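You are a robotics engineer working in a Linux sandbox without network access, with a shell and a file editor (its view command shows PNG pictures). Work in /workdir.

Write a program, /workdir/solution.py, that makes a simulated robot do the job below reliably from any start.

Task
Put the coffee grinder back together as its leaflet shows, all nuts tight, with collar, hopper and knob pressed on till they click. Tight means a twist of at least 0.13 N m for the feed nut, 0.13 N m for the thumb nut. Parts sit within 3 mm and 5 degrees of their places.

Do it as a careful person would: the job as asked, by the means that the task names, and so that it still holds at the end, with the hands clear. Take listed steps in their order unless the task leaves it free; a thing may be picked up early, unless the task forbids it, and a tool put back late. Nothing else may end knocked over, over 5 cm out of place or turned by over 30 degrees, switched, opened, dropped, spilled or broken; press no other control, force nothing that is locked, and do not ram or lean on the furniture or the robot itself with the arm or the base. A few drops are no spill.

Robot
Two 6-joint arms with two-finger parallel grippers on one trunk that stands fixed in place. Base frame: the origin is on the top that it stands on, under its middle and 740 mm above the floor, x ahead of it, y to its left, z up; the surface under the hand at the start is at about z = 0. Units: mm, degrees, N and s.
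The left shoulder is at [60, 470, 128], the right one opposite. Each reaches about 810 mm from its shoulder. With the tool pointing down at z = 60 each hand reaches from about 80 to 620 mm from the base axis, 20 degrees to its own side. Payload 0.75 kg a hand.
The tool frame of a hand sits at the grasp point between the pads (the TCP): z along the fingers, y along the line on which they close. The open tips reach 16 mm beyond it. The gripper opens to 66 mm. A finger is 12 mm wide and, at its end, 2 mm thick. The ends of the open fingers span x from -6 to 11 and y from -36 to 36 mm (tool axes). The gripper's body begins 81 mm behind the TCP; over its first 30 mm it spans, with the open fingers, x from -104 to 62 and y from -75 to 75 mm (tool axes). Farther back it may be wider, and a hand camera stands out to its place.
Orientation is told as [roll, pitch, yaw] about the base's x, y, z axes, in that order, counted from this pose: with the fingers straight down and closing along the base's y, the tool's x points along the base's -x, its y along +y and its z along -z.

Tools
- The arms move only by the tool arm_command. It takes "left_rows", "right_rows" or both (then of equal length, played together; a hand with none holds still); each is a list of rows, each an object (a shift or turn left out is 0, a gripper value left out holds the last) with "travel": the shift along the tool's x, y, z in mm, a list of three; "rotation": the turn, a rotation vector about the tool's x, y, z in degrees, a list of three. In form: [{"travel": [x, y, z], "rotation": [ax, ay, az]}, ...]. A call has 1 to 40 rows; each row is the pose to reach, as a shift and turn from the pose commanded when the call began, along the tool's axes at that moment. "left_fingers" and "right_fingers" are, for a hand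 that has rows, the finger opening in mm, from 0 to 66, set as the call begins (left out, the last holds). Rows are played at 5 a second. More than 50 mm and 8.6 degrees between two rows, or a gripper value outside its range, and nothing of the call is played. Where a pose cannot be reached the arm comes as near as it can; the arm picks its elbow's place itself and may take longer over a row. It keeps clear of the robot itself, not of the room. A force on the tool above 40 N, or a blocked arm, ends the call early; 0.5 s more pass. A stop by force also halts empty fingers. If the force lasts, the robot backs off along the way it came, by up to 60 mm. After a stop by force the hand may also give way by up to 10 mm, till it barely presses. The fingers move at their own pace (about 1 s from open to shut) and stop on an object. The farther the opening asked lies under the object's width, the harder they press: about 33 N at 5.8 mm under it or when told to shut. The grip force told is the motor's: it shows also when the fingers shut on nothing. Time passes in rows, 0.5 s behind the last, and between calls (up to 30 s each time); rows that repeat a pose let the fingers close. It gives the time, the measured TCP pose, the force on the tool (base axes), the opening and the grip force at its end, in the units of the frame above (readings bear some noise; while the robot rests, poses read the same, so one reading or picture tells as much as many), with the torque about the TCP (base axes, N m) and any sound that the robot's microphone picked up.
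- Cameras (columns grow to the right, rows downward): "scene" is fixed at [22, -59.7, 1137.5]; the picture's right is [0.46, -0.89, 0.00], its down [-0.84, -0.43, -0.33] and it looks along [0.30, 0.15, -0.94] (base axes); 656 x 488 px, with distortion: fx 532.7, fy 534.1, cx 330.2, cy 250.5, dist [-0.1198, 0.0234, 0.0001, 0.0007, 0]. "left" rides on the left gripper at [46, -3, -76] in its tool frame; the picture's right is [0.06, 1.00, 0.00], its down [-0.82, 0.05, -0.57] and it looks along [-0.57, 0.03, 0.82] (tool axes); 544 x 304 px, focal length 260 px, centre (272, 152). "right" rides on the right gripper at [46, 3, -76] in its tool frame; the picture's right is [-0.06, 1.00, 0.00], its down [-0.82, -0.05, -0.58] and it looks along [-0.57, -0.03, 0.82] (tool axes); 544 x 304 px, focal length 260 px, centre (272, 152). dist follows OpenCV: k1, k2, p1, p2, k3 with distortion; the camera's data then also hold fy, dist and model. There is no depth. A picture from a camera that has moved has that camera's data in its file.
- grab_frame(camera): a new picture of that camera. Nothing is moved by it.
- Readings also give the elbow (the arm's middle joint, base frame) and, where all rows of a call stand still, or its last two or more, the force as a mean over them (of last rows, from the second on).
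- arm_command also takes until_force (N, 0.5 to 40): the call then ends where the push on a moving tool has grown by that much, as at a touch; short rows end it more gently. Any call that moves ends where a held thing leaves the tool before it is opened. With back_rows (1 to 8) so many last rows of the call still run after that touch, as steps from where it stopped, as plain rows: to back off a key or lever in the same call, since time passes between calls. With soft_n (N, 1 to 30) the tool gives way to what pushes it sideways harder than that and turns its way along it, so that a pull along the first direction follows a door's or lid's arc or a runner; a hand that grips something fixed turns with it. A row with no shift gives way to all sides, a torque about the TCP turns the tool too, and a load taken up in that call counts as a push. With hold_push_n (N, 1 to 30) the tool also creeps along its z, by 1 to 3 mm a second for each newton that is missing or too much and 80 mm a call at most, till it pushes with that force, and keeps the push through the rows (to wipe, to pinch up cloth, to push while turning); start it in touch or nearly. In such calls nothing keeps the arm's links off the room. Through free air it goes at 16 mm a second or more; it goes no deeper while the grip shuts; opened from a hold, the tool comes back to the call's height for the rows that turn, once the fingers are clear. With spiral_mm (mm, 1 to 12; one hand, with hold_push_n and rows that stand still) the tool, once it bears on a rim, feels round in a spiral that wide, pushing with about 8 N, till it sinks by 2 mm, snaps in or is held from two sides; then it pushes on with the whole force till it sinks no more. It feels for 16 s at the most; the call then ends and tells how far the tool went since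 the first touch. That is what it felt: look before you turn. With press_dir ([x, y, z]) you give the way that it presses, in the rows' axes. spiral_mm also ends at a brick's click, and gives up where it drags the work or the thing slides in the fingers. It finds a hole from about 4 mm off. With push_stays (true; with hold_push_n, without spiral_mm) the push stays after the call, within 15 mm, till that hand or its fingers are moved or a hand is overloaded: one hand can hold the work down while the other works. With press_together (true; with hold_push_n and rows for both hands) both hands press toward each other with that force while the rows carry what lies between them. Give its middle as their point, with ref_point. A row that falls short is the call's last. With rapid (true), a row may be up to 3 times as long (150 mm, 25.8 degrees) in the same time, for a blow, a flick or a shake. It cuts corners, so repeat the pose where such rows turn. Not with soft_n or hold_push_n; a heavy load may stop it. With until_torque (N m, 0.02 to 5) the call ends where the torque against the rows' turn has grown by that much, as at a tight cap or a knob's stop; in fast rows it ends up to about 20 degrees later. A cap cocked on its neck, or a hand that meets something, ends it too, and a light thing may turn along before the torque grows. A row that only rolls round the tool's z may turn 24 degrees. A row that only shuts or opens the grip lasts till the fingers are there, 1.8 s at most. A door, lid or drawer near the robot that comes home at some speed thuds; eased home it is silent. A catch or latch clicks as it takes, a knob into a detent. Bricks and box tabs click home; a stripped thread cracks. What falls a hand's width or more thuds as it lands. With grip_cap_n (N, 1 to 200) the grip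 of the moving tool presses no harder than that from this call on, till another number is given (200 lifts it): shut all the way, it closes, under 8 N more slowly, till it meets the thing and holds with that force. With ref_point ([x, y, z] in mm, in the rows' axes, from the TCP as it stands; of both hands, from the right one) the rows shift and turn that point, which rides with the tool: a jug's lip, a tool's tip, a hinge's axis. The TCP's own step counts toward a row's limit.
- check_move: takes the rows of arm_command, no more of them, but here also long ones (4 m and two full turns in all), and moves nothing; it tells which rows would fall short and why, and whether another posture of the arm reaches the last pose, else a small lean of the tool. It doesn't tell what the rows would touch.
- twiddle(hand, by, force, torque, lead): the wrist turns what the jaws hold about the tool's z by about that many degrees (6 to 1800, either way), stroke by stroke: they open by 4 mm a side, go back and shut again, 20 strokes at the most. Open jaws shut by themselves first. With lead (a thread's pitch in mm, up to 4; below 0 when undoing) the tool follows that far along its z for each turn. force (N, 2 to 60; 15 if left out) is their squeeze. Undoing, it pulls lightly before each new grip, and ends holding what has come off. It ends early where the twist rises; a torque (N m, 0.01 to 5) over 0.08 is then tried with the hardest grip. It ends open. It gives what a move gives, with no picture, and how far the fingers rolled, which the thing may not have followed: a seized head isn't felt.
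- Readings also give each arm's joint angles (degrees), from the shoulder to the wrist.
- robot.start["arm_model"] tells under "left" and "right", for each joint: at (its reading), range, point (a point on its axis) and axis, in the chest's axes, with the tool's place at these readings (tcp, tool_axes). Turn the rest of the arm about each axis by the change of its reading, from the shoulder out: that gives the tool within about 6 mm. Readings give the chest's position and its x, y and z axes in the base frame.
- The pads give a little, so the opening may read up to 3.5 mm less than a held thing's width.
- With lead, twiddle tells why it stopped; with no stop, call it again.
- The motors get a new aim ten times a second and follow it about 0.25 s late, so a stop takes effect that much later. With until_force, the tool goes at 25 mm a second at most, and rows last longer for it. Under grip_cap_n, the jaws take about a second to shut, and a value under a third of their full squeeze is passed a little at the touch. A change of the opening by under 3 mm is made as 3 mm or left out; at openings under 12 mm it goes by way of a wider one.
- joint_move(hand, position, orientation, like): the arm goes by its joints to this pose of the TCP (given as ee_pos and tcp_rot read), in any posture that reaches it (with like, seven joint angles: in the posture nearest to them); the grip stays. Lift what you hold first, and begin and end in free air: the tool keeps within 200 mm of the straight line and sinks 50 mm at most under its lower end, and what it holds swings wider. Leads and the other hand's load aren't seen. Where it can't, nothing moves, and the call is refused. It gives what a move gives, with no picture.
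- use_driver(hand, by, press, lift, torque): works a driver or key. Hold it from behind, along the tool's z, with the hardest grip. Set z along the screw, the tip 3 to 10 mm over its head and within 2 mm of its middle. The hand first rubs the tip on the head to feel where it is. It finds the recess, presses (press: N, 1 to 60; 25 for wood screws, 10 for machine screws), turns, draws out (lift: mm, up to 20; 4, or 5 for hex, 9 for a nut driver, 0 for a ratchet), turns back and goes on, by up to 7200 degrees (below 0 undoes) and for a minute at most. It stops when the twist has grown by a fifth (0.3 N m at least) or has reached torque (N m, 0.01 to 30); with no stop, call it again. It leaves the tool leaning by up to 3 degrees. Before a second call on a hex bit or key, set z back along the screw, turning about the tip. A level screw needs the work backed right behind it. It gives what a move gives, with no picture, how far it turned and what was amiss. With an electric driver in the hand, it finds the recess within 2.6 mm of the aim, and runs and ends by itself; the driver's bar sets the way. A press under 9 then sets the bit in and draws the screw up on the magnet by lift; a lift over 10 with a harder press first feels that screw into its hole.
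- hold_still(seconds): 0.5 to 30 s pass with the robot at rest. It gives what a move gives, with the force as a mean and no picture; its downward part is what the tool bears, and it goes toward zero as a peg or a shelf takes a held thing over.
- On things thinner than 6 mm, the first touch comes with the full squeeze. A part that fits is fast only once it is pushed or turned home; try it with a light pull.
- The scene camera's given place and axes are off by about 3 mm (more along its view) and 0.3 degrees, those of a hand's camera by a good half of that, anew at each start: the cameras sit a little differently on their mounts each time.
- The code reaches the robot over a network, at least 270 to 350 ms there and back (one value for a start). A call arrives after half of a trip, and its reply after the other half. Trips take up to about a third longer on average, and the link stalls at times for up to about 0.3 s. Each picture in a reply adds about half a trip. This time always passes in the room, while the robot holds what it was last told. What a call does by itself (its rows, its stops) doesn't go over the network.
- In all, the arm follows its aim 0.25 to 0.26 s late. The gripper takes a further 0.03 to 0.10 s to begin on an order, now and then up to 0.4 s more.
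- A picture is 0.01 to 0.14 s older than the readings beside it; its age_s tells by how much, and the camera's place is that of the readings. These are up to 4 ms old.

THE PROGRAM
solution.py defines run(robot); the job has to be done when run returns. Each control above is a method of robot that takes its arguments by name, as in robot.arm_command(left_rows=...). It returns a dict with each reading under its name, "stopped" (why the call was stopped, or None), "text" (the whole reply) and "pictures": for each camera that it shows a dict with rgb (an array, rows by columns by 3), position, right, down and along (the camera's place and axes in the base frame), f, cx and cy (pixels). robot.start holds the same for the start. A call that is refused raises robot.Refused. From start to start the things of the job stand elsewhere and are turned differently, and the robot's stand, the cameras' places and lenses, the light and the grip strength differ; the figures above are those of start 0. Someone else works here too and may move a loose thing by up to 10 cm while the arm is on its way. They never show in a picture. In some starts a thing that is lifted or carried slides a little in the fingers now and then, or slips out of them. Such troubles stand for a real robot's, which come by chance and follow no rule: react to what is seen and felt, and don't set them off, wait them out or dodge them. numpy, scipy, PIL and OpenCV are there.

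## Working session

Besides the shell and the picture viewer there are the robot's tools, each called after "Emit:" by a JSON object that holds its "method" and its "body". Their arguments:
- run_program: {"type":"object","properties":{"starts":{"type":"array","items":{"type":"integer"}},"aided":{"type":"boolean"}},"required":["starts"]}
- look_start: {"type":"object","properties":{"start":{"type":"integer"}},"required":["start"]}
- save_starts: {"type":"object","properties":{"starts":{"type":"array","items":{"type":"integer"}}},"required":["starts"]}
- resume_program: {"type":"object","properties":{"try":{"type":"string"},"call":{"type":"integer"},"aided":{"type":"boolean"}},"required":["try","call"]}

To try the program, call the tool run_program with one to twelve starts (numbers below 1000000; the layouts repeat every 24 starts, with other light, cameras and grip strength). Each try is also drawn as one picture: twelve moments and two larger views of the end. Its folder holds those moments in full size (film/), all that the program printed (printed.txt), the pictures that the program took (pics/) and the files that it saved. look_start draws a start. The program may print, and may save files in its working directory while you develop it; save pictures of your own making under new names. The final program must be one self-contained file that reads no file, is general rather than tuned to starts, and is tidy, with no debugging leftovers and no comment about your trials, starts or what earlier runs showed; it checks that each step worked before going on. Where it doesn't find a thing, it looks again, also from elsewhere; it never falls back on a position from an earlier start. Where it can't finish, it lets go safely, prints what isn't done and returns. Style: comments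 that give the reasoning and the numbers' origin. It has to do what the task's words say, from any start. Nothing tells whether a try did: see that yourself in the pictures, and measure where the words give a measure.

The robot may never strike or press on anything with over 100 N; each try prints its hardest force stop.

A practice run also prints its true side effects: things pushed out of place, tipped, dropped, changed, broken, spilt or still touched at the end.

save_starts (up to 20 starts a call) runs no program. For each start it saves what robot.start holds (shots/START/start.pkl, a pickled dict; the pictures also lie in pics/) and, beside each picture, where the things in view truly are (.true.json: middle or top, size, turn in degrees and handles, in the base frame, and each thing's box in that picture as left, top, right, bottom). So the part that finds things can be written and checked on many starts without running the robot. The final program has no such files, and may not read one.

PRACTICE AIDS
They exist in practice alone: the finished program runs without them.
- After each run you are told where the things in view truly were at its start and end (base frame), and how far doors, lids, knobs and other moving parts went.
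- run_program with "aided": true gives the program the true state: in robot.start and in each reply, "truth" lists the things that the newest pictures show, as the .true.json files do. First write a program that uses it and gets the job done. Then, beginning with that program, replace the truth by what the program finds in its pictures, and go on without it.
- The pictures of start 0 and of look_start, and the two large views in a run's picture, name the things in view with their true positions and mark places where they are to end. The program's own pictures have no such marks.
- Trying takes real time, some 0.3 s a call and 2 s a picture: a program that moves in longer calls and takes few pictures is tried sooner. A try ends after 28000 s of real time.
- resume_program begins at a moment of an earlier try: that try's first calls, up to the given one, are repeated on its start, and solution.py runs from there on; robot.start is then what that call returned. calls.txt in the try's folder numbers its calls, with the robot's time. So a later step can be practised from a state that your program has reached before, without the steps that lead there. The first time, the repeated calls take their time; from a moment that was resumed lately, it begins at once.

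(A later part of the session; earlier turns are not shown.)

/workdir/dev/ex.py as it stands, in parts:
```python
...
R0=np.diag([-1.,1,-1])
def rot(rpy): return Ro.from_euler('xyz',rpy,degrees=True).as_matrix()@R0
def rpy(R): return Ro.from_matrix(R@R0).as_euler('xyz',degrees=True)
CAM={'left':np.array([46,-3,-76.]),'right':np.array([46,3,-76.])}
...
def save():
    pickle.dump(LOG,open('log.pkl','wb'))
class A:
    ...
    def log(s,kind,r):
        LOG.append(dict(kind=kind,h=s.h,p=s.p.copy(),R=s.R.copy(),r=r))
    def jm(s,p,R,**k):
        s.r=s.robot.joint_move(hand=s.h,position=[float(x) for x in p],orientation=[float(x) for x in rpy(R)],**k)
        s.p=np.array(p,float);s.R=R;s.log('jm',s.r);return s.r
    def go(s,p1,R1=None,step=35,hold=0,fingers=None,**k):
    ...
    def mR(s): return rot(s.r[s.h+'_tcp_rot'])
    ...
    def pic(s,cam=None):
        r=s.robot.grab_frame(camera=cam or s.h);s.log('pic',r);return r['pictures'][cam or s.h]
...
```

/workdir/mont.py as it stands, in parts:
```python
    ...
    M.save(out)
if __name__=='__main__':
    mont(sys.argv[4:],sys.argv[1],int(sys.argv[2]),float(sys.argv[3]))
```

View /tmp/a.png

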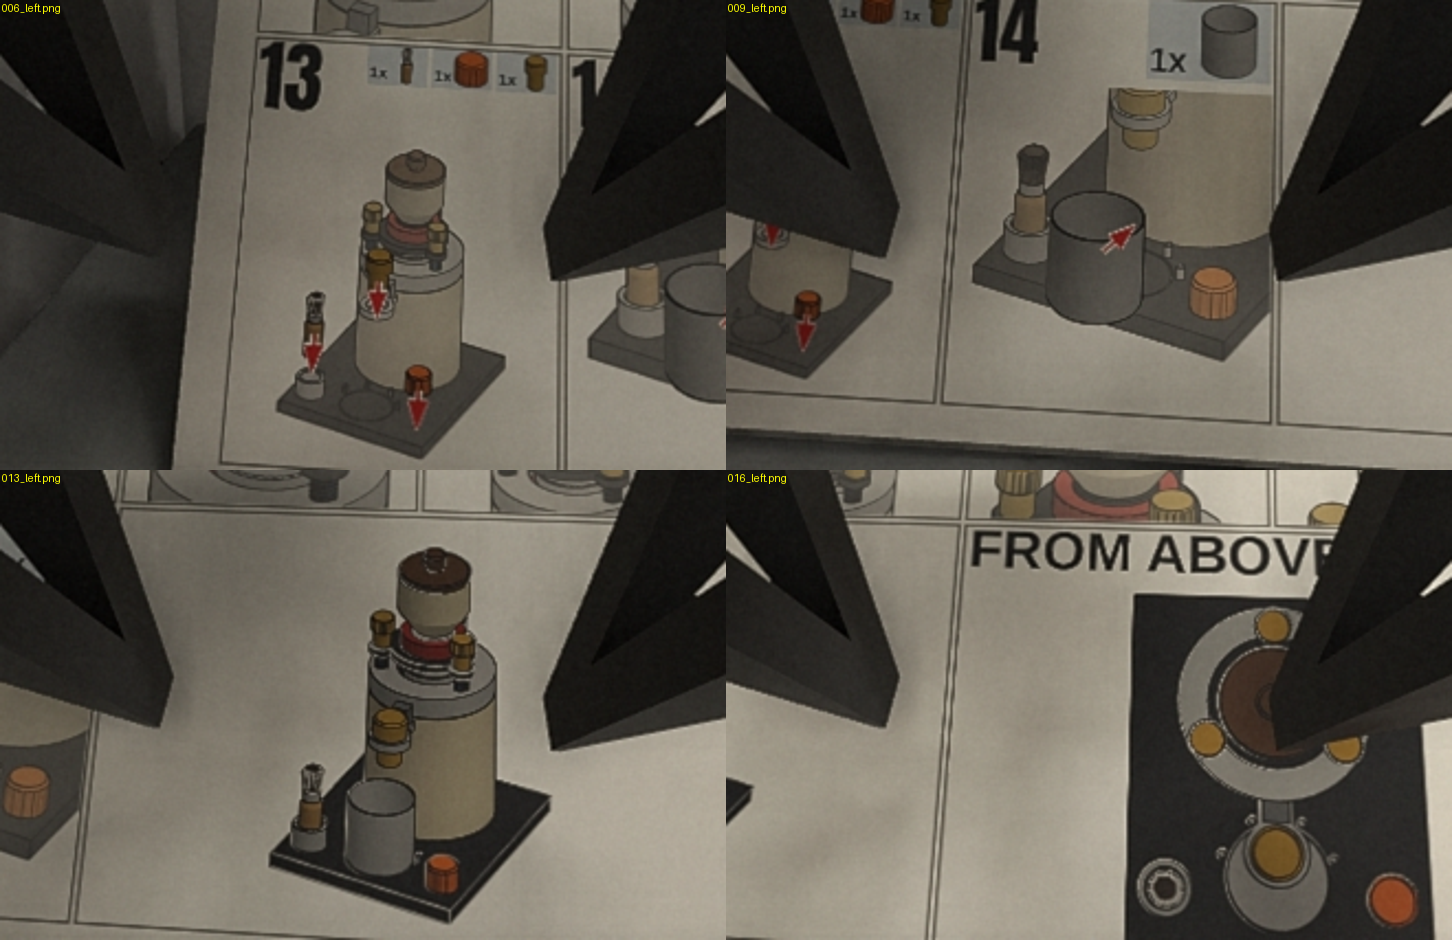

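View /tmp/b.png

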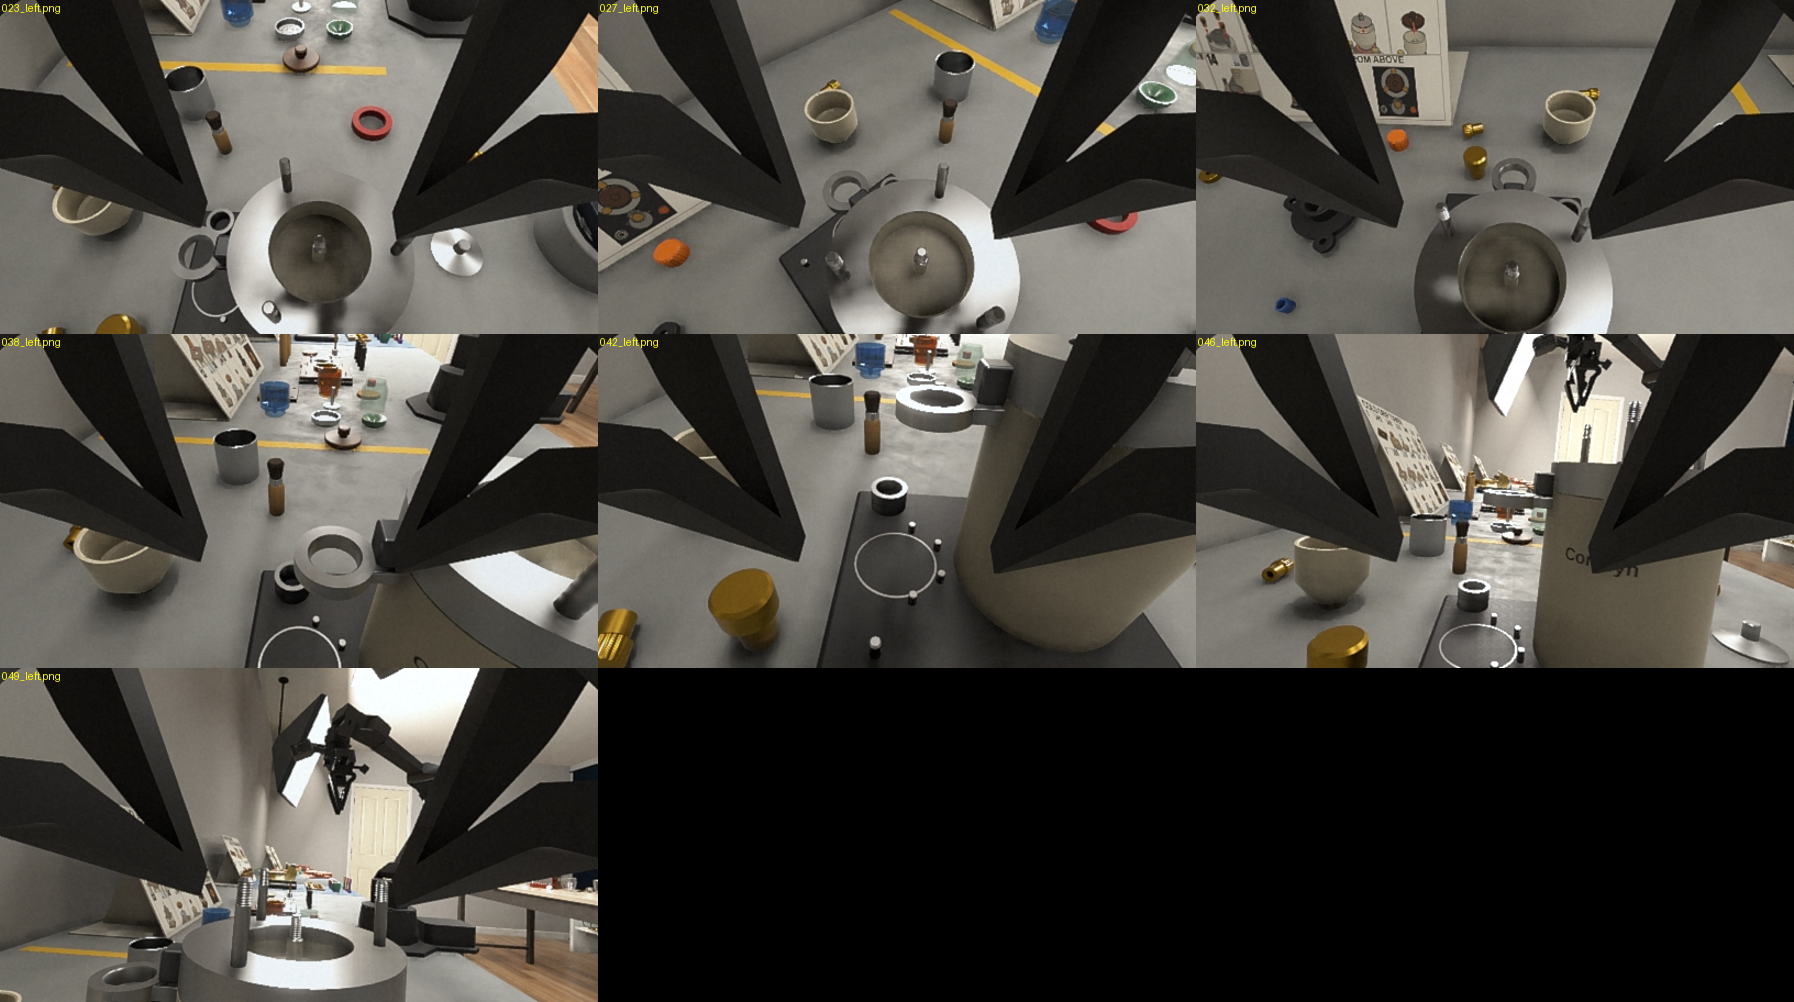

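```bash
cd /workdir; cat > dev/kin.py <<'E'
import numpy as np
from scipy.spatial.transform import Rotation as Ro
def rx(a): c,s=np.cos(a),np.sin(a); return np.array([[1,0,0],[0,c,-s],[0,s,c]])
def ry(a): c,s=np.cos(a),np.sin(a); return np.array([[c,0,s],[0,1,0],[-s,0,c]])
def rz(a): c,s=np.cos(a),np.sin(a); return np.array([[c,-s,0],[s,c,0],[0,0,1]])
E
python3 - <<'E'
import pickle,numpy as np,sys
sys.path.insert(0,'dev')
from ex import *
np.set_printoptions(precision=2,suppress=True,linewidth=160)
def zero(m):
    P=np.array(m['point']);A=np.array(m['axis']);at=m['at'];tcp=np.array(m['tcp']);T=np.array(m['tool_axes']).T
    for j in range(6,-1,-1):
        if j==2: continue
        R=Ro.from_rotvec(-A[j]/np.linalg.norm(A[j])*at[j],degrees=True).as_matrix()
        for k in range(j+1,7):
            P[k]=P[j]+R@(P[k]-P[j]);A[k]=R@A[k]
        tcp=P[j]+R@(tcp-P[j]);T=R@T
    return P,A,tcp,T
for s in (0,1,12):
    d=pickle.load(open(f'shots/{s}/start.pkl','rb'))
    for h in ('left','right'):
        P,A,tcp,T=zero(d['arm_model'][h])
        if s==0: print(h);print(np.hstack([P,A]));print(T)
        print(s,h,P[0],P[5],tcp,d['chest position'])
        c=d['pictures'][h];R=rot(d[h+'_tcp_rot'])
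        print('   cam',R.T@(c['position']-d[h+'_ee_pos']),R.T@c['along']*100,R.T@c['right']*100,c['f'],c['cx'],c['cy'])
E
```

```text
left
[[ 60.   470.   -48.     0.     0.    -1.  ]
 [ 60.   470.     0.     0.     1.     0.  ]
 [ 60.   470.     0.     0.     0.     0.  ]
 [119.52 470.06 300.08   0.     1.    -0.  ]
 [119.53 469.95 500.09   0.     0.    -1.  ]
 [119.58 470.04 600.08  -0.     1.    -0.  ]
 [119.55 469.98 704.78  -0.    -0.    -1.  ]]
[[ 1.  0. -0.]
 [-0.  1.  0.]
 [ 0.  0.  1.]]
0 left [ 60. 470. -48.] [119.58 470.04 600.08] [119.44 470.01 799.79] [0.1, -0.0, 128.0]
   cam [ 45.7   -2.24 -75.98] [-57.3    3.5   81.87] [ 6.04 99.81 -0.03] 260.2 272.0 152.0
right
[[  60.   -470.    -48.      0.      0.      1.  ]
 [  60.   -470.      0.     -0.      1.      0.  ]
 [  60.   -470.      0.      0.      0.      0.  ]
 [ 119.51 -469.99  300.08   -0.      1.     -0.  ]
 [ 119.52 -470.02  500.11   -0.     -0.      1.  ]
 [ 119.5  -470.02  600.05    0.      1.     -0.  ]
 [ 119.48 -469.97  704.86   -0.      0.      1.  ]]
[[ 1. -0. -0.]
 [ 0.  1.  0.]
 [ 0. -0.  1.]]
0 right [  60. -470.  -48.] [ 119.5  -470.02  600.05] [ 119.37 -470.03  799.77] [0.1, -0.0, 128.0]
   cam [ 46.63   2.84 -75.3 ] [-57.37  -3.44  81.83] [-5.9  99.83  0.07] 260.2 272.0 152.0
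1 left [ 60. 470. -48.] [119.55 469.95 600.07] [119.43 469.94 799.78] [-0.1, -0.2, 128.0]
   cam [ 46.53  -1.97 -75.89] [-57.38   3.42  81.83] [ 5.96 99.82  0.01] 260.2 272.0 152.0
1 right [  60. -470.  -48.] [ 119.42 -469.99  600.  ] [ 119.24 -470.04  799.72] [-0.1, -0.2, 128.0]
   cam [ 46.72   2.69 -75.21] [-57.37  -3.45  81.84] [-6.   99.83 -0.01] 260.2 272.0 152.0
12 left [ 60. 470. -48.] [119.48 470.03 600.04] [119.34 470.06 799.85] [0.1, 0.2, 127.9]
   cam [ 46.59  -2.11 -76.02] [-57.42   3.53  81.79] [ 6.06 99.82 -0.06] 260.2 272.0 152.0
12 right [  60. -470.  -48.] [ 119.62 -469.96  599.96] [ 119.53 -469.97  799.67] [0.1, 0.2, 127.9]
   cam [ 46.59   2.53 -75.26] [-57.43  -3.34  81.8 ] [-5.94 99.82 -0.11] 260.2 272.0 152.0
```

```bash
cd /workdir; cat >> dev/kin.py <<'E'
SH={'left':np.array([60,470,128.]),'right':np.array([60,-470,128.])}
SG={'left':-1,'right':1}
def q6(h,ang):
    a=np.radians(np.array(ang,float)[[0,1,3,4,5,6]]); a[[0,3,5]]*=SG[h]; return a
def fk(h,q,full=False):
    R1=rz(q[0]);R2=R1@ry(q[1]);e=SH[h]+R2@[59.55,0,300];R3=R2@ry(q[2]);w=e+R3@[0,0,300.]
    R4=R3@rz(q[3]);R5=R4@ry(q[4]);R6=R5@rz(q[5]);p=w+R6@[0,0,199.7]
    if full: return p,R6,[SH[h],SH[h],e,w,w,w],[np.array([0,0,1.]),R1[:,1],R1[:,1],R3[:,2],R4[:,1],R5[:,2]],[R1,R2,R3,R4,R5,R6]
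    return p,R6
L1=np.hypot(59.55,300);A1=np.arctan2(59.55,300)
def ik(h,p,R):
    w=p-R[:,2]*199.7-SH[h];q1=np.arctan2(w[1],w[0]);r=np.hypot(w[0],w[1]);d=np.hypot(r,w[2])
    c=(d*d-L1*L1-9e4)/(2*L1*300)
    if abs(c)>1: return None
    t=np.arccos(c);q2=np.arctan2(r,w[2])-np.arctan2(300*np.sin(t),L1+300*c)-A1;q3=t+A1
    M=(rz(q1)@ry(q2+q3)).T@R
    return np.array([q1,q2,q3,np.arctan2(M[1,2],M[0,2]),np.arccos(np.clip(M[2,2],-1,1)),np.arctan2(M[2,1],-M[2,0])])
E
cat > solution.py <<'E'
import sys; sys.path.insert(0,'/workdir/dev')
from ex import *
from kin import *
def run(robot):
    L=A(robot,'left');Rr=A(robot,'right')
    Rr.go([200,-400,300],rot([0,0,0]))
    r=L.jm([330,300,270],rot([0,0,0]));print(r['text'])
    rng=np.random.default_rng(1)
    n=0
    while n<70:
        p=np.array([rng.uniform(220,450),rng.uniform(120,560),rng.uniform(110,330)])
        if p[1]<330 and p[2]<260: continue
        if n%2: R=rot([rng.uniform(-4,4),rng.uniform(-6,6),rng.uniform(-50,50)])
        else: R=rot([rng.uniform(-30,30),rng.uniform(-45,0),rng.uniform(-50,50)])
        c=p+R@CAM['left'];t=np.array([570,377,90])-c;t/=np.linalg.norm(t)
        if t@(R@[-.57,0,.82])<np.cos(np.radians(27)): continue
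        if p[0]+104>500+(p[2]+70)*0.577: continue
        q=ik('left',p,R)
        if q is None or q[4]>np.radians(120) or q[4]<0.3 or q[1]<-0.8 or abs(q[3])>1.5 or q[2]>2.4: continue
        if np.linalg.norm(p-L.p)>150: continue
        if min(p[1],L.p[1])<330 and min(p[2],L.p[2])<230: continue
        L.go(p,R,hold=2);L.pic();n+=1
    save()
E
```

```text
(no output)
```

Emit:
{"method": "run_program", "body": {"starts": [0,24,48]}}

```text
start 0: the program ran to its end; ended at 196 s after 142 calls; force stops 0; side effects: none; picture: runs/005_start0/film.png
truly, at the start (base frame, mm): grinder motor base middle [315.0, 67.0, 88.0], turned 91.0 degrees; thrust washer middle [423.0, 463.0, 4.0], turned 69.0 degrees; burr carrier middle [177.0, 326.0, 6.0], turned 45.0 degrees; lower burr middle [132.0, 170.0, 4.0], turned 175.0 degrees; die spring middle [276.0, 280.0, 8.0], turned 89.0 degrees; die spring middle [409.0, 538.0, 8.0], turned -146.0 degrees; die spring middle [256.0, 418.0, 8.0], turned -59.0 degrees; upper burr holder middle [382.0, 274.0, 17.0], turned -129.0 degrees; bean guard middle [135.0, 15.0, 11.0], turned 105.0 degrees; hopper lid middle [318.0, -289.0, 15.0], turned -136.0 degrees; grounds spout middle [443.0, 114.0, 21.0], turned -70.0 degrees; cleaning brush middle [406.0, -103.0, 34.0], turned -165.0 degrees; dosing cup middle [465.0, -178.0, 28.0], turned 102.0 degrees; feed nut middle [237.0, 204.0, 13.0], turned -142.0 degrees; thumb nut middle [591.0, -40.0, 10.0], turned 97.0 degrees; thumb nut middle [511.0, 128.0, 10.0], turned -69.0 degrees
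truly, at the end (base frame, mm): grinder motor base middle [315.0, 67.0, 88.0], turned 91.0 degrees; thrust washer middle [423.0, 463.0, 4.0], turned 69.0 degrees; burr carrier middle [177.0, 326.0, 6.0], turned 45.0 degrees; lower burr middle [132.0, 170.0, 4.0], turned 175.0 degrees; die spring middle [276.0, 280.0, 8.0], turned 89.0 degrees; die spring middle [409.0, 538.0, 8.0], turned -146.0 degrees; die spring middle [256.0, 418.0, 8.0], turned -59.0 degrees; upper burr holder middle [382.0, 274.0, 17.0], turned -129.0 degrees; bean guard middle [135.0, 15.0, 11.0], turned 105.0 degrees; hopper lid middle [318.0, -289.0, 15.0], turned -136.0 degrees; grounds spout middle [443.0, 114.0, 21.0], turned -70.0 degrees; cleaning brush middle [406.0, -103.0, 34.0], turned -165.0 degrees; dosing cup middle [465.0, -178.0, 28.0], turned 102.0 degrees; feed nut middle [237.0, 204.0, 13.0], turned -142.0 degrees; thumb nut middle [591.0, -40.0, 10.0], turned 97.0 degrees; thumb nut middle [511.0, 128.0, 10.0], turned -69.0 degrees
t: 4.3
left_ee_pos: [333.4, 296.5, 261.3]
left_tcp_rot: [1.0, 1.5, -0.1]
left_wrist_force: [9.7, -7.3, 6.1]
left_torque: [0.07, -0.06, 0.02]
left_gripper_width: 66.0
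left_gripper_force: 0.0
left_joint angles: [32.4, -5.3, 0.0, 89.8, 0.0, 97.3, 32.3]
left_elbow: [86.9, 453.2, 432.0]
right_ee_pos: [203.0, -399.0, 299.8]
right_tcp_rot: [0.5, 0.0, -0.1]
right_wrist_force: [5.6, 4.6, 4.1]
right_torque: [0.08, -0.27, -0.01]
right_gripper_width: 66.0
right_gripper_force: 0.0
right_joint angles: [25.8, -35.6, 0.0, 107.6, 0.5, 107.9, 26.0]
right_elbow: [-53.9, -525.0, 407.1]
chest position: [0.1, -0.0, 128.0]
chest axes: [[1.0, 0.0001, 0.0], [-0.0001, 1.0, 0.0], [0.0, 0.0, 1.0]]
STOP stopped in row 8 (left hand): the arm was blocked (forearm on something outside); the commanded pose is now the measured one

start 24: the program ran to its end; ended at 199 s after 142 calls; force stops 0; side effects: none; picture: runs/005_start24/film.png
truly, at the start (base frame, mm): grinder motor base middle [315.0, 67.0, 88.0], turned 91.0 degrees; thrust washer middle [423.0, 463.0, 4.0], turned 69.0 degrees; burr carrier middle [177.0, 326.0, 6.0], turned 45.0 degrees; lower burr middle [132.0, 170.0, 4.0], turned 175.0 degrees; die spring middle [276.0, 280.0, 8.0], turned 89.0 degrees; die spring middle [409.0, 538.0, 8.0], turned -146.0 degrees; die spring middle [256.0, 418.0, 8.0], turned -59.0 degrees; upper burr holder middle [382.0, 274.0, 17.0], turned -129.0 degrees; bean guard middle [135.0, 15.0, 11.0], turned 105.0 degrees; hopper lid middle [318.0, -289.0, 15.0], turned -136.0 degrees; grounds spout middle [443.0, 114.0, 21.0], turned -70.0 degrees; cleaning brush middle [406.0, -103.0, 34.0], turned -165.0 degrees; dosing cup middle [465.0, -178.0, 28.0], turned 102.0 degrees; feed nut middle [237.0, 204.0, 13.0], turned -142.0 degrees; thumb nut middle [591.0, -40.0, 10.0], turned 97.0 degrees; thumb nut middle [511.0, 128.0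, 10.0], turned -69.0 degrees
truly, at the end (base frame, mm): grinder motor base middle [315.0, 67.0, 88.0], turned 91.0 degrees; thrust washer middle [423.0, 463.0, 4.0], turned 69.0 degrees; burr carrier middle [177.0, 326.0, 6.0], turned 45.0 degrees; lower burr middle [132.0, 170.0, 4.0], turned 175.0 degrees; die spring middle [409.0, 538.0, 8.0], turned -146.0 degrees; die spring middle [256.0, 418.0, 8.0], turned -59.0 degrees; upper burr holder middle [382.0, 274.0, 17.0], turned -129.0 degrees; bean guard middle [135.0, 15.0, 11.0], turned 105.0 degrees; hopper lid middle [318.0, -289.0, 15.0], turned -136.0 degrees; grounds spout middle [443.0, 114.0, 21.0], turned -70.0 degrees; cleaning brush middle [406.0, -103.0, 34.0], turned -165.0 degrees; dosing cup middle [465.0, -178.0, 28.0], turned 102.0 degrees; feed nut middle [237.0, 204.0, 13.0], turned -142.0 degrees; thumb nut middle [591.0, -40.0, 10.0], turned 97.0 degrees; thumb nut middle [511.0, 128.0, 10.0], turned -69.0 degrees; thumb nut middle [91.0, -101.0, 10.0], turned -16.0 degrees
t: 4.5
left_ee_pos: [332.8, 296.1, 260.9]
left_tcp_rot: [1.2, 1.7, 0.1]
left_wrist_force: [9.8, -7.5, 6.6]
left_torque: [0.11, 0.32, 0.0]
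left_gripper_width: 66.1
left_gripper_force: 0.1
left_joint angles: [32.6, -5.2, 0.0, 89.8, -0.1, 97.5, 32.7]
left_elbow: [86.9, 453.1, 431.9]
right_ee_pos: [199.8, -399.1, 300.6]
right_tcp_rot: [0.6, 0.0, -0.2]
right_wrist_force: [4.8, 3.8, 2.9]
right_torque: [0.08, -0.29, -0.02]
right_gripper_width: 66.1
right_gripper_force: 0.0
right_joint angles: [26.3, -36.1, 0.0, 107.7, 0.5, 108.2, 26.6]
right_elbow: [-55.0, -526.9, 405.1]
chest position: [0.1, -0.1, 128.1]
chest axes: [[1.0, 0.0, 0.0], [0.0, 1.0, 0.0], [0.0, 0.0, 1.0]]
STOP stopped in row 8 (left hand): the arm was blocked (forearm on something outside); the commanded pose is now the measured one

start 48: the program ran to its end; ended at 206 s after 142 calls; force stops 0; side effects: none; picture: runs/005_start48/film.png
truly, at the start (base frame, mm): grinder motor base middle [315.0, 67.0, 88.0], turned 91.0 degrees; thrust washer middle [423.0, 463.0, 4.0], turned 69.0 degrees; burr carrier middle [177.0, 326.0, 6.0], turned 45.0 degrees; lower burr middle [132.0, 170.0, 4.0], turned 175.0 degrees; die spring middle [276.0, 280.0, 8.0], turned 89.0 degrees; die spring middle [409.0, 538.0, 8.0], turned -146.0 degrees; die spring middle [256.0, 418.0, 8.0], turned -59.0 degrees; upper burr holder middle [382.0, 274.0, 17.0], turned -129.0 degrees; bean guard middle [135.0, 15.0, 11.0], turned 105.0 degrees; hopper lid middle [319.0, -289.0, 15.0], turned -136.0 degrees; grounds spout middle [442.0, 114.0, 21.0], turned -70.0 degrees; cleaning brush middle [406.0, -103.0, 34.0], turned -165.0 degrees; dosing cup middle [465.0, -177.0, 28.0], turned 102.0 degrees; feed nut middle [237.0, 205.0, 13.0], turned -142.0 degrees; thumb nut middle [591.0, -40.0, 10.0], turned 97.0 degrees; thumb nut middle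 [511.0, 128.0, 10.0], turned -69.0 degrees
truly, at the end (base frame, mm): grinder motor base middle [315.0, 67.0, 88.0], turned 91.0 degrees; thrust washer middle [423.0, 463.0, 4.0], turned 69.0 degrees; burr carrier middle [177.0, 326.0, 6.0], turned 45.0 degrees; lower burr middle [132.0, 170.0, 4.0], turned 175.0 degrees; die spring middle [276.0, 280.0, 8.0], turned 89.0 degrees; die spring middle [409.0, 538.0, 8.0], turned -146.0 degrees; die spring middle [256.0, 418.0, 8.0], turned -59.0 degrees; upper burr holder middle [382.0, 274.0, 17.0], turned -129.0 degrees; bean guard middle [135.0, 15.0, 11.0], turned 105.0 degrees; hopper lid middle [319.0, -289.0, 15.0], turned -136.0 degrees; grounds spout middle [442.0, 114.0, 21.0], turned -70.0 degrees; cleaning brush middle [406.0, -103.0, 34.0], turned -165.0 degrees; dosing cup middle [465.0, -177.0, 28.0], turned 102.0 degrees; feed nut middle [237.0, 205.0, 13.0], turned -142.0 degrees; thumb nut middle [591.0, -40.0, 10.0], turned 97.0 degrees; thumb nut middle [511.0, 128.0, 10.0], turned -69.0 degrees
t: 4.5
left_ee_pos: [333.0, 296.3, 260.7]
left_tcp_rot: [1.0, 1.5, -0.1]
left_wrist_force: [10.8, -7.2, 5.8]
left_torque: [0.12, 0.31, 0.04]
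left_gripper_width: 66.0
left_gripper_force: 0.0
left_joint angles: [32.5, -5.4, 0.0, 90.0, -0.1, 97.2, 32.4]
left_elbow: [86.0, 453.0, 432.1]
right_ee_pos: [202.1, -399.4, 300.9]
right_tcp_rot: [0.7, 0.2, -0.1]
right_wrist_force: [4.9, 3.7, 3.6]
right_torque: [0.08, -0.25, -0.04]
right_gripper_width: 66.0
right_gripper_force: 0.2
right_joint angles: [25.5, -35.7, 0.0, 107.4, 0.8, 108.2, 25.8]
right_elbow: [-54.0, -524.0, 406.1]
chest position: [0.0, 0.1, 128.1]
chest axes: [[1.0, 0.0, 0.0], [0.0, 1.0, 0.0], [0.0, 0.0, 1.0]]
STOP stopped in row 8 (left hand): the arm was blocked (forearm on something outside); the commanded pose is now the measured one
```

```bash
cd /workdir; cat > dev/calib.py <<'E'
import pickle,numpy as np,sys,cv2
sys.path.insert(0,'/workdir/dev')
from ex import *
from kin import *
from scipy.optimize import least_squares
from scipy.sparse import lil_matrix
np.set_printoptions(precision=2,suppress=True,linewidth=160)
O=np.array([520,590,0.]);U=np.array([0,-1.,0]);V=np.array([.5,0,.866]);N=np.cross(U,V)
def camR(c): 
    M=np.array([c['right'],c['down'],c['along']]).T;u,_,v=np.linalg.svd(M);return u@v
def solve(run):
    LOG=pickle.load(open(run+'/log.pkl','rb'))
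    for l in LOG:
        if l['r']['stopped']: print(l['p'],rpy(l['R']),l['r']['left_ee_pos'],l['r']['left_elbow'],l['r']['left_joint angles'])
    pics=[];
    for i,l in enumerate(LOG):
        if l['kind']=='pic': pics.append((l['r']['pictures']['left'],LOG[i-1]))
    G=np.array([cv2.cvtColor(c['rgb'],cv2.COLOR_RGB2GRAY) for c,_ in pics])
    fm=cv2.erode((np.percentile(G,85,axis=0)>80).astype(np.uint8),np.ones((9,9)))
    sift=cv2.SIFT_create(contrastThreshold=0.02);F=[]
    for (c,_),g in zip(pics,G):
        K=np.array([[c['f'],0,c['cx']],[0,c['f'],c['cy']],[0,0,1]]);R=camR(c)
        H=K@R.T@np.array([U*.8,V*.8,O-U*24-V*24-c['position']]).T
        w=cv2.warpPerspective(g,H,(590,430),flags=cv2.WARP_INVERSE_MAP|cv2.INTER_CUBIC)
        m=cv2.warpPerspective(fm,H,(590,430),flags=cv2.WARP_INVERSE_MAP|cv2.INTER_NEAREST)
        m[:30]=0;m[400:]=0;m[:,:25]=0;m[:,565:]=0
        k,d=sift.detectAndCompute(w,m);xy=np.array([q.pt for q in k]).reshape(-1,2)-0.25
        uv=cv2.perspectiveTransform(xy[:,None],H)[:,0] if len(k) else xy
        F.append((xy,d,np.c_[(uv-[c['cx'],c['cy']])/c['f'],np.ones(len(uv))]))
    bf=cv2.BFMatcher();I=[];J=[];A=[];B=[]
    for i in range(len(F)):
        for j in range(i):
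            if len(F[i][0])<20 or len(F[j][0])<20: continue
            ms=[a for a,b in bf.knnMatch(F[i][1],F[j][1],k=2) if a.distance<.7*b.distance and np.linalg.norm(F[i][0][a.queryIdx]-F[j][0][a.trainIdx])<50]
            if len(ms)<15: continue
            a=np.array([m.queryIdx for m in ms]);b=np.array([m.trainIdx for m in ms])
            H,inl=cv2.findHomography(F[i][0][a],F[j][0][b],cv2.RANSAC,1.5);inl=np.flatnonzero(inl)
            if len(inl)<15: continue
            inl=np.random.permutation(inl)[:40]
            I+=[i]*len(inl);J+=[j]*len(inl);A+=list(F[i][2][a[inl]]);B+=list(F[j][2][b[inl]])
    I,J,A,B=map(np.array,(I,J,A,B));n=len(F)
    P0=np.array([c['position'] for c,_ in pics]);Rs=np.array([camR(c) for c,_ in pics])
    def poses(x):
        x=x.reshape(n,6);return P0+x[:,:3],Ro.from_rotvec(x[:,3:],degrees=True).as_matrix()@Rs
    def res(x):
        P,R=poses(x);d=np.einsum('nij,nj->ni',R[I],A);X=P[I]+d*(((O-P[I])@N)/(d@N))[:,None]
        c=np.einsum('nji,nj->ni',R[J],X-P[J]);return np.r_[((c[:,:2]/c[:,2:]-B[:,:2])*260).ravel(),x*np.tile([.02]*3+[.02]*3,n)]
    x=np.zeros(6*n)
    from scipy.sparse import coo_matrix
    for it in range(12):
        r=res(x);m=2*len(I);w=np.ones(len(r));e=np.hypot(r[:m:2],r[1:m:2]);w[:m]=np.repeat(1/np.sqrt(1+(e/(0.6 if it>3 else 5))**2),2)
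        rows=[];cols=[];vals=[]
        P,R=poses(x)
        def rr(PI,RI,PJ,RJ):
            d=np.einsum('nij,nj->ni',RI,A);X=PI+d*(((O-PI)@N)/(d@N))[:,None];c=np.einsum('nji,nj->ni',RJ,X-PJ);return ((c[:,:2]/c[:,2:]-B[:,:2])*260).ravel()
        for k in range(6):
            dx=np.zeros((n,6));dx[:,k]=1e-4;P2,R2=poses(x+dx.ravel())
            for idx,v in ((I,rr(P2[I],R2[I],P[J],R[J])),(J,rr(P[I],R[I],P2[J],R2[J]))):
                rows+=[np.arange(m)];cols+=[np.repeat(idx*6+k,2)];vals+=[(v-r[:m])/1e-4*w[:m]]
        rows+=[m+np.arange(6*n)];cols+=[np.arange(6*n)];vals+=[np.full(6*n,.02)]
        Jm=coo_matrix((np.concatenate(vals),(np.concatenate(rows),np.concatenate(cols)))).tocsr()
        Hs=(Jm.T@Jm).toarray();x=x-np.linalg.solve(Hs,Jm.T@(r*w))
    print('median px',np.median(e),len(I))
    P,R=poses(x);cnt=np.bincount(np.r_[I,J],minlength=n)
    info=[Hs[6*i:6*i+6,6*i:6*i+6] for i in range(n)]
    out=[dict(P=P[i],R=R[i],P0=P0[i],R0=Rs[i],cnt=cnt[i],info=info[i],cmd=(pics[i][1]['p'],pics[i][1]['R']),r={k:v for k,v in pics[i][1]['r'].items()}) for i in range(n)]
    pickle.dump(out,open(run+'/poses.pkl','wb'))
    x=x.reshape(n,6)[cnt>60];print(len(x),'mean',x.mean(0),'sd',x.std(0))
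if __name__=='__main__':
    for run in sys.argv[1:]: solve(run)
E
time python3 dev/calib.py runs/005_start0 runs/005_start24 runs/005_start48
```

```text
[393.93 525.68 201.26] [-27.95 -36.85 -21.22] [399.4, 512.1, 192.6] [94.9, 489.1, 431.1] [-28.2, -3.8, 0.0, 109.6, 38.8, 80.3, -67.0]
median px 0.2478707845782438 95823
70 mean [-0.02  0.    0.01  1.65  0.93  0.84] sd [1.31 0.8  0.83 0.42 0.66 0.46]
[393.93 525.68 201.26] [-27.95 -36.85 -21.22] [399.8, 511.8, 194.6] [96.1, 488.9, 431.0] [-28.1, -3.6, 0.0, 109.0, 38.7, 80.8, -66.2]
median px 0.2689360099484885 95729
70 mean [-0.07  0.    0.04  1.41  0.94  0.79] sd [1.45 1.12 1.27 0.41 0.67 0.47]
[393.93 525.68 201.26] [-27.95 -36.85 -21.22] [400.6, 513.1, 192.5] [96.1, 489.0, 431.0] [-28.1, -3.5, 0.0, 109.1, 38.4, 80.4, -66.2]
median px 0.24372813849548178 95640
70 mean [ 0.11  0.   -0.07  1.48  1.12  1.  ] sd [1.16 0.81 1.1  0.41 0.71 0.47]
real	2m15.813s
user	3m28.594s
sys	0m4.286s
```

```bash
cd /workdir; cat > dev/fit1.py <<'E'
import pickle,numpy as np,sys
sys.path.insert(0,'/workdir/dev')
from ex import *
from kin import *
from scipy.optimize import least_squares
np.set_printoptions(precision=2,suppress=True,linewidth=160)
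import matplotlib
E
python3 -c "import matplotlib" ; python3 -c "import torch"; python3 -c "import sklearn"; python3 -c "import numba"; python3 -c "import mujoco"; which gcc g++ cc clang
cat > dev/plot.py <<'E'
import numpy as np,cv2
def plots(items,out='/tmp/a.png',cols=3,w=420,h=260):
    rows=(len(items)+cols-1)//cols;M=np.full((rows*h,cols*w,3),255,np.uint8)
    C=[(200,0,0),(0,140,0),(0,0,220),(180,0,180),(0,160,160),(0,0,0)]
    for k,(title,series) in enumerate(items):
        im=M[(k//cols)*h:(k//cols+1)*h,(k%cols)*w:(k%cols+1)*w]
        X=np.concatenate([s[0] for s in series]);Y=np.concatenate([s[1] for s in series])
        x0,x1,y0,y1=X.min(),X.max()+1e-9,Y.min(),Y.max()+1e-9
        fx=lambda x:int(45+(x-x0)/(x1-x0)*(w-55));fy=lambda y:int(h-20-(y-y0)/(y1-y0)*(h-40))
        cv2.rectangle(im,(45,20),(w-10,h-20),(180,180,180))
        if x0<0<x1: cv2.line(im,(fx(0),20),(fx(0),h-20),(200,200,200))
        if y0<0<y1: cv2.line(im,(45,fy(0)),(w-10,fy(0)),(200,200,200))
        for t,p in ((title,(50,14)),('%.3g'%x0,(45,h-5)),('%.3g'%x1,(w-50,h-5)),('%.3g'%y0,(2,h-20)),('%.3g'%y1,(2,28))): cv2.putText(im,t,p,0,.4,(0,0,0),1,cv2.LINE_AA)
        for s,c in zip(series,C):
            pts=[(fx(x),fy(y)) for x,y in zip(s[0],s[1])]
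            for p in pts: cv2.circle(im,p,2,c,-1)
            if len(s)>2: cv2.polylines(im,[np.array(pts)],False,c)
    cv2.imwrite(out,M)
E
cat > dev/fit1.py <<'E'
import pickle,numpy as np,sys
sys.path.insert(0,'/workdir/dev')
from ex import *
from kin import *
from plot import plots
from scipy.optimize import least_squares
np.set_printoptions(precision=2,suppress=True,linewidth=160)
def grav(h,q,com=(0,0,100)):
    p,R,O,A,Rs=fk(h,q,True)
    ms=[(0.79,O[1]+Rs[1]@[20,0,206]),(0.32,O[2]+Rs[2]@[0,0,105]),(0.41,O[2]+Rs[2]@[0,0,250]),(0.11,O[3]+Rs[4]@[0,0,47]),(0.42+.17,O[3]+R@com)]
    first=[0,0,1,2,3,4]
    return np.array([sum(np.cross(c-O[j],[0,0,-9.81e-3*m])@A[j] for m,c in ms[first[j]:]) for j in range(6)])
S=[[] for _ in range(6)]
for run in sys.argv[1:]:
    D=pickle.load(open(run+'/poses.pkl','rb'));h='left'
    Q=np.array([ik(h,np.array(d['r']['left_ee_pos']),rot(d['r']['left_tcp_rot'])) for d in D])
    Qr=np.array([q6(h,d['r']['left_joint angles']) for d in D]);print('ik-read',np.degrees(Q-Qr).mean(0),np.degrees(Q-Qr).std(0))
    F=[fk(h,q) for q in Qr]
    mp=np.array([R.T@(d['P0']-p) for (p,R),d in zip(F,D)]);mR=Ro.from_matrix([R.T@d['R0'] for (p,R),d in zip(F,D)]);print('mount',mp.mean(0),mp.std(0),(mR.mean().inv()*mR).as_rotvec(degrees=True).std(0))
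    mp=mp.mean(0);mR=mR.mean().as_matrix()
    T=np.array([grav(h,q,(-8,0,100)) for q in Qr])
    def model(x,i):
        dq=np.radians(x[:6]+x[6:12]*T[i]+x[12:18]*np.tanh(T[i]/0.01))
        p,R=fk(h,Qr[i]+dq);P=p+R@(mp+x[18:21]);Rc=R@mR@Ro.from_rotvec(x[21:24],degrees=True).as_matrix()
        G=Ro.from_rotvec(x[24:27],degrees=True).as_matrix();c=np.array([520,377,0])
        return G@(P-c)*(1+x[30]/100)+c+x[27:30],G@Rc
    def res(x):
        r=[]
        for i,d in enumerate(D):
            P,R=model(x,i);r+=[np.r_[(d['P']-P)/.4,Ro.from_matrix(d['R']@R.T).as_rotvec(degrees=True)/.1]]
        return np.r_[np.ravel(r),x[:18]/3,x[18:21]/1.7,x[21:24]/.2,x[24:26]/1,x[26]/3,x[27:]/10]
    o=least_squares(res,np.zeros(31),loss='soft_l1');x=o.x
    print('off',x[:6],'\ncomp',x[6:12],'\nback',x[12:18],'\nmount',x[18:24],'gauge',x[24:])
    r=o.fun[:6*len(D)].reshape(-1,6)*([.4]*3+[.1]*3);print('res',r.std(0))
    G=Ro.from_rotvec(x[24:27],degrees=True).as_matrix();c=np.array([520,377,0]);dq=[]
    for i,d in enumerate(D):
        P=G.T@(d['P']-c-x[27:30])/(1+x[30]/100)+c;R=G.T@d['R']@(mR@Ro.from_rotvec(x[21:24],degrees=True).as_matrix()).T
        dq+=[np.degrees(ik(h,P-R@(mp+x[18:21]),R)-Qr[i])]
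    dq=np.array(dq)
    for j in range(6): S[j].append((T[:,j] if j else np.degrees(Qr[:,0]-np.roll(Qr[:,0],1)),dq[:,j]))
plots([('dq%d vs tau'%j,S[j]) for j in range(6)])
E
time python3 dev/fit1.py runs/005_start0 runs/005_start24 runs/005_start48
```

```text
ik-read [-0.   -0.01  0.02  0.01 -0.04 -0.05] [0.04 0.04 0.04 0.05 0.05 0.06]
mount [ 45.82  -2.52 -76.  ] [0.24 0.33 0.25] [0.05 0.04 0.04]
off [-0.47 -0.03  0.2   1.65  1.7  -0.88] 
comp [ 0.    0.   -0.14  0.1   0.33  0.69] 
back [ 0.   -0.03  0.2   0.   -0.01 -0.02] 
mount [-1.02 -0.33  0.79 -0.11  0.23  0.13] gauge [-0.36  0.01  0.3   4.65 -1.93 -3.67  0.96]
res [0.34 0.29 0.37 0.04 0.09 0.05]
ik-read [-0.   -0.01  0.03 -0.   -0.04 -0.06] [0.04 0.05 0.05 0.04 0.05 0.05]
mount [ 46.35  -2.15 -76.05] [0.35 0.21 0.28] [0.06 0.05 0.05]
off [-0.37 -0.05 -0.06  1.61  1.73 -0.84] 
comp [0.   0.02 0.02 0.25 0.3  0.57] 
back [-0.   -0.05 -0.06 -0.01 -0.02  0.01] 
mount [ 2.99 -1.11 -1.32 -0.11  0.06  0.05] gauge [-0.41 -0.08  0.24  6.12 -1.92 -1.43 -0.24]
res [0.37 0.28 0.52 0.05 0.09 0.06]
ik-read [ 0.   -0.01  0.01  0.   -0.03 -0.05] [0.05 0.04 0.04 0.05 0.05 0.05]
mount [ 47.21  -2.73 -76.11] [0.21 0.33 0.29] [0.05 0.04 0.05]
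off [-0.57 -0.01  0.14  1.61  1.72 -1.12] 
comp [ 0.    0.   -0.11  0.1   0.15 -0.26] 
back [ 0.   -0.01  0.14 -0.01  0.01  0.03] 
mount [0.02 0.86 1.02 0.07 0.07 0.03] gauge [-0.34  0.02  0.34  4.92 -2.17 -3.5   0.87]
res [0.34 0.29 0.39 0.05 0.08 0.06]Traceback (most recent call last):
  File "<string>", line 1, in <module>
    import matplotlib
ModuleNotFoundError: No module named 'matplotlib'
Traceback (most recent call last):
  File "<string>", line 1, in <module>
    import torch
ModuleNotFoundError: No module named 'torch'
Traceback (most recent call last):
  File "<string>", line 1, in <module>
    import sklearn
ModuleNotFoundError: No module named 'sklearn'
Traceback (most recent call last):
  File "<string>", line 1, in <module>
    import numba
ModuleNotFoundError: No module named 'numba'
which: no gcc in (/usr/local/sbin:/usr/local/bin:/usr/sbin:/usr/bin:/sbin:/bin)
which: no g++ in (/usr/local/sbin:/usr/local/bin:/usr/sbin:/usr/bin:/sbin:/bin)
which: no cc in (/usr/local/sbin:/usr/local/bin:/usr/sbin:/usr/bin:/sbin:/bin)
which: no clang in (/usr/local/sbin:/usr/local/bin:/usr/sbin:/usr/bin:/sbin:/bin)

real	0m11.008s
user	0m14.227s
sys	0m0.158s
```

View /tmp/a.png

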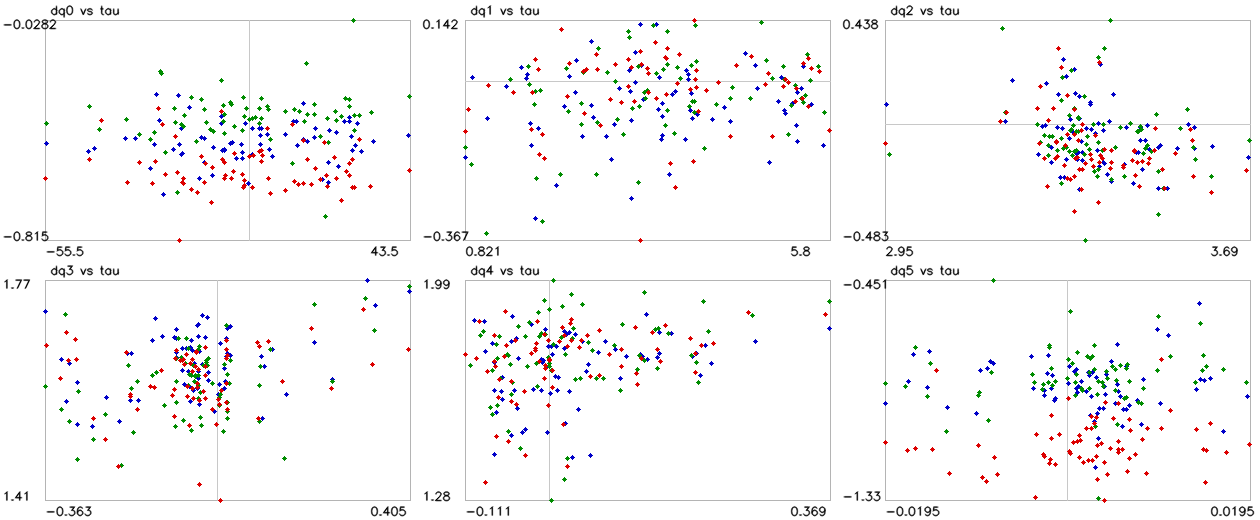

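```bash
cd /workdir; cat > dev/fit2.py <<'E'
import pickle,numpy as np,sys
sys.path.insert(0,'/workdir/dev')
from ex import *
from kin import *
from plot import plots
np.set_printoptions(precision=2,suppress=True,linewidth=160)
def grav(h,q,com=(0,0,100)):
    p,R,O,A,Rs=fk(h,q,True)
    ms=[(0.79,O[1]+Rs[1]@[20,0,206]),(0.32,O[2]+Rs[2]@[0,0,105]),(0.41,O[2]+Rs[2]@[0,0,250]),(0.11,O[3]+Rs[4]@[0,0,47]),(0.42+.17,O[3]+R@com)]
    first=[0,0,1,2,3,4]
    return np.array([sum(np.cross(c-O[j],[0,0,-9.81e-3*m])@A[j] for m,c in ms[first[j]:]) for j in range(6)])
S=[[] for _ in range(6)];S2=[[] for _ in range(6)];h='left'
for run in sys.argv[1:]:
    LOG=[l for l in pickle.load(open(run+'/log.pkl','rb')) if l['h']==h and l['kind']!='pic']
    E=[];Dq=[];T=[];QQ=[]
    for i,l in enumerate(LOG):
        if l['kind']=='jm': p,R=l['p'],l['R'];pp=None
        else:
            a=LOG[i-1];pp=(p,R);p=p+R@a['R'].T@(l['p']-a['p']);R=R@a['R'].T@l['R']
        if l['r']['stopped']: p,R=np.array(l['r']['left_ee_pos']),rot(l['r']['left_tcp_rot']);continue
        if pp is None: continue
        qc=ik(h,p,R);qm=q6(h,l['r']['left_joint angles'])
        R2=R@Ro.from_rotvec(Ro.from_matrix(R.T@pp[1]).as_rotvec()*.2).as_matrix();qb=ik(h,p+.2*(pp[0]-p),R2)
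        if qc is None or qb is None: continue
        E+=[np.degrees(qm-qc)];Dq+=[np.degrees(qc-qb)*5];T+=[grav(h,qm,(-8,0,100))];QQ+=[np.degrees(qm)]
    E,Dq,T,QQ=map(np.array,(E,Dq,T,QQ))
    for j in range(6): S[j].append((Dq[:,j],E[:,j]));S2[j].append((T[:,j] if j else QQ[:,0],E[:,j]))
plots([('err%d vs move'%j,S[j]) for j in range(6)]+[('err%d vs tau'%j,S2[j]) for j in range(6)],h=210)
E
python3 dev/fit2.py runs/005_start0 runs/005_start24 runs/005_start48
```

```text
(no output)
```

View /tmp/a.png

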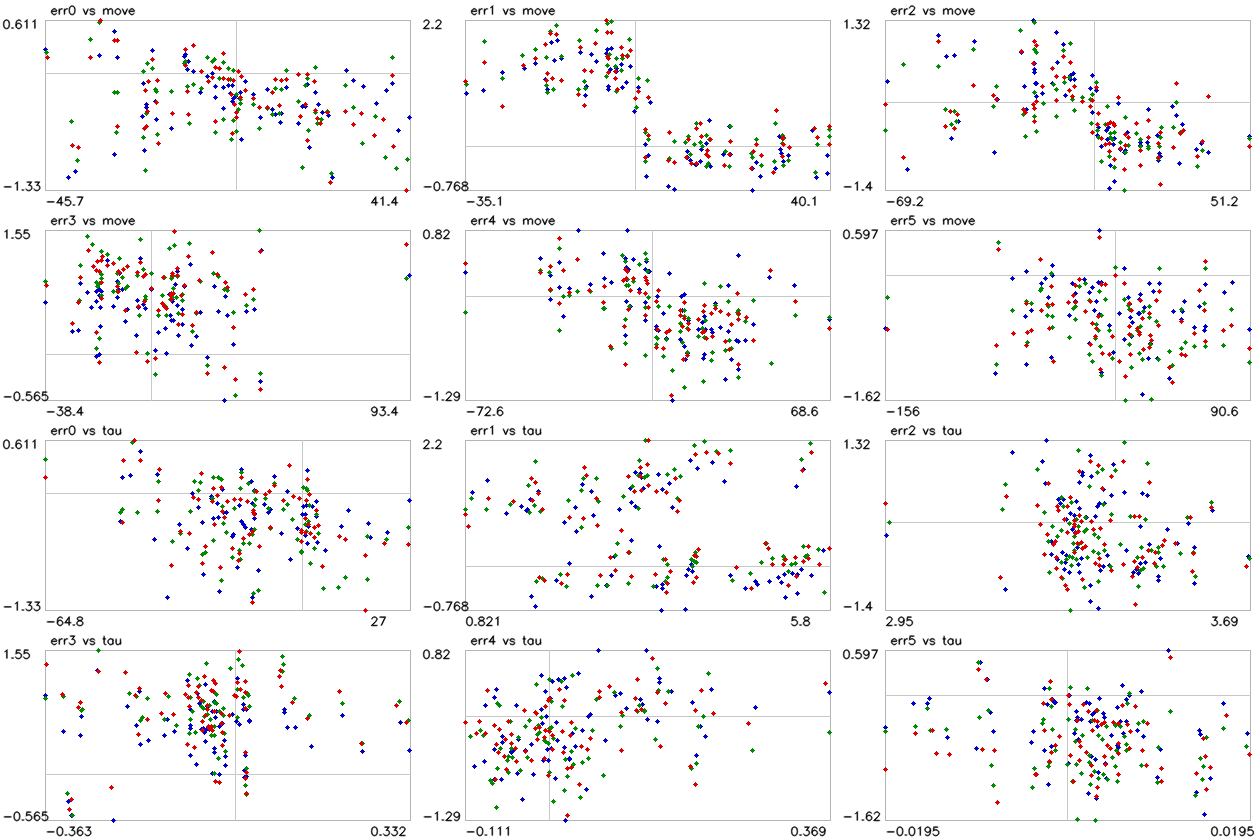

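```bash
cd /workdir; cat > solution.py <<'E'
import sys; sys.path.insert(0,'/workdir/dev')
from ex import *
from kin import *
def run(robot):
    L=A(robot,'left')
    L.jm([380,130,270],rot([0,0,-45]))
    q0=ik('left',L.p,L.R)
    seq=[0]*3+list(np.arange(1,21)*.15)+[3]*3+list(3-np.arange(1,21)*.15)+[0]*3+list(np.arange(1,31)*.05)+[3,0,3,0,3,0,3,0]
    for a in seq:
        L.go(*fk('left',q0+np.radians(a)*np.array([1,1,-1,1,1,1])))
    for i in range(6):
        L.jm([380,130,270],rot([0,0,-45]))
    save()
E
```

```text
(no output)
```

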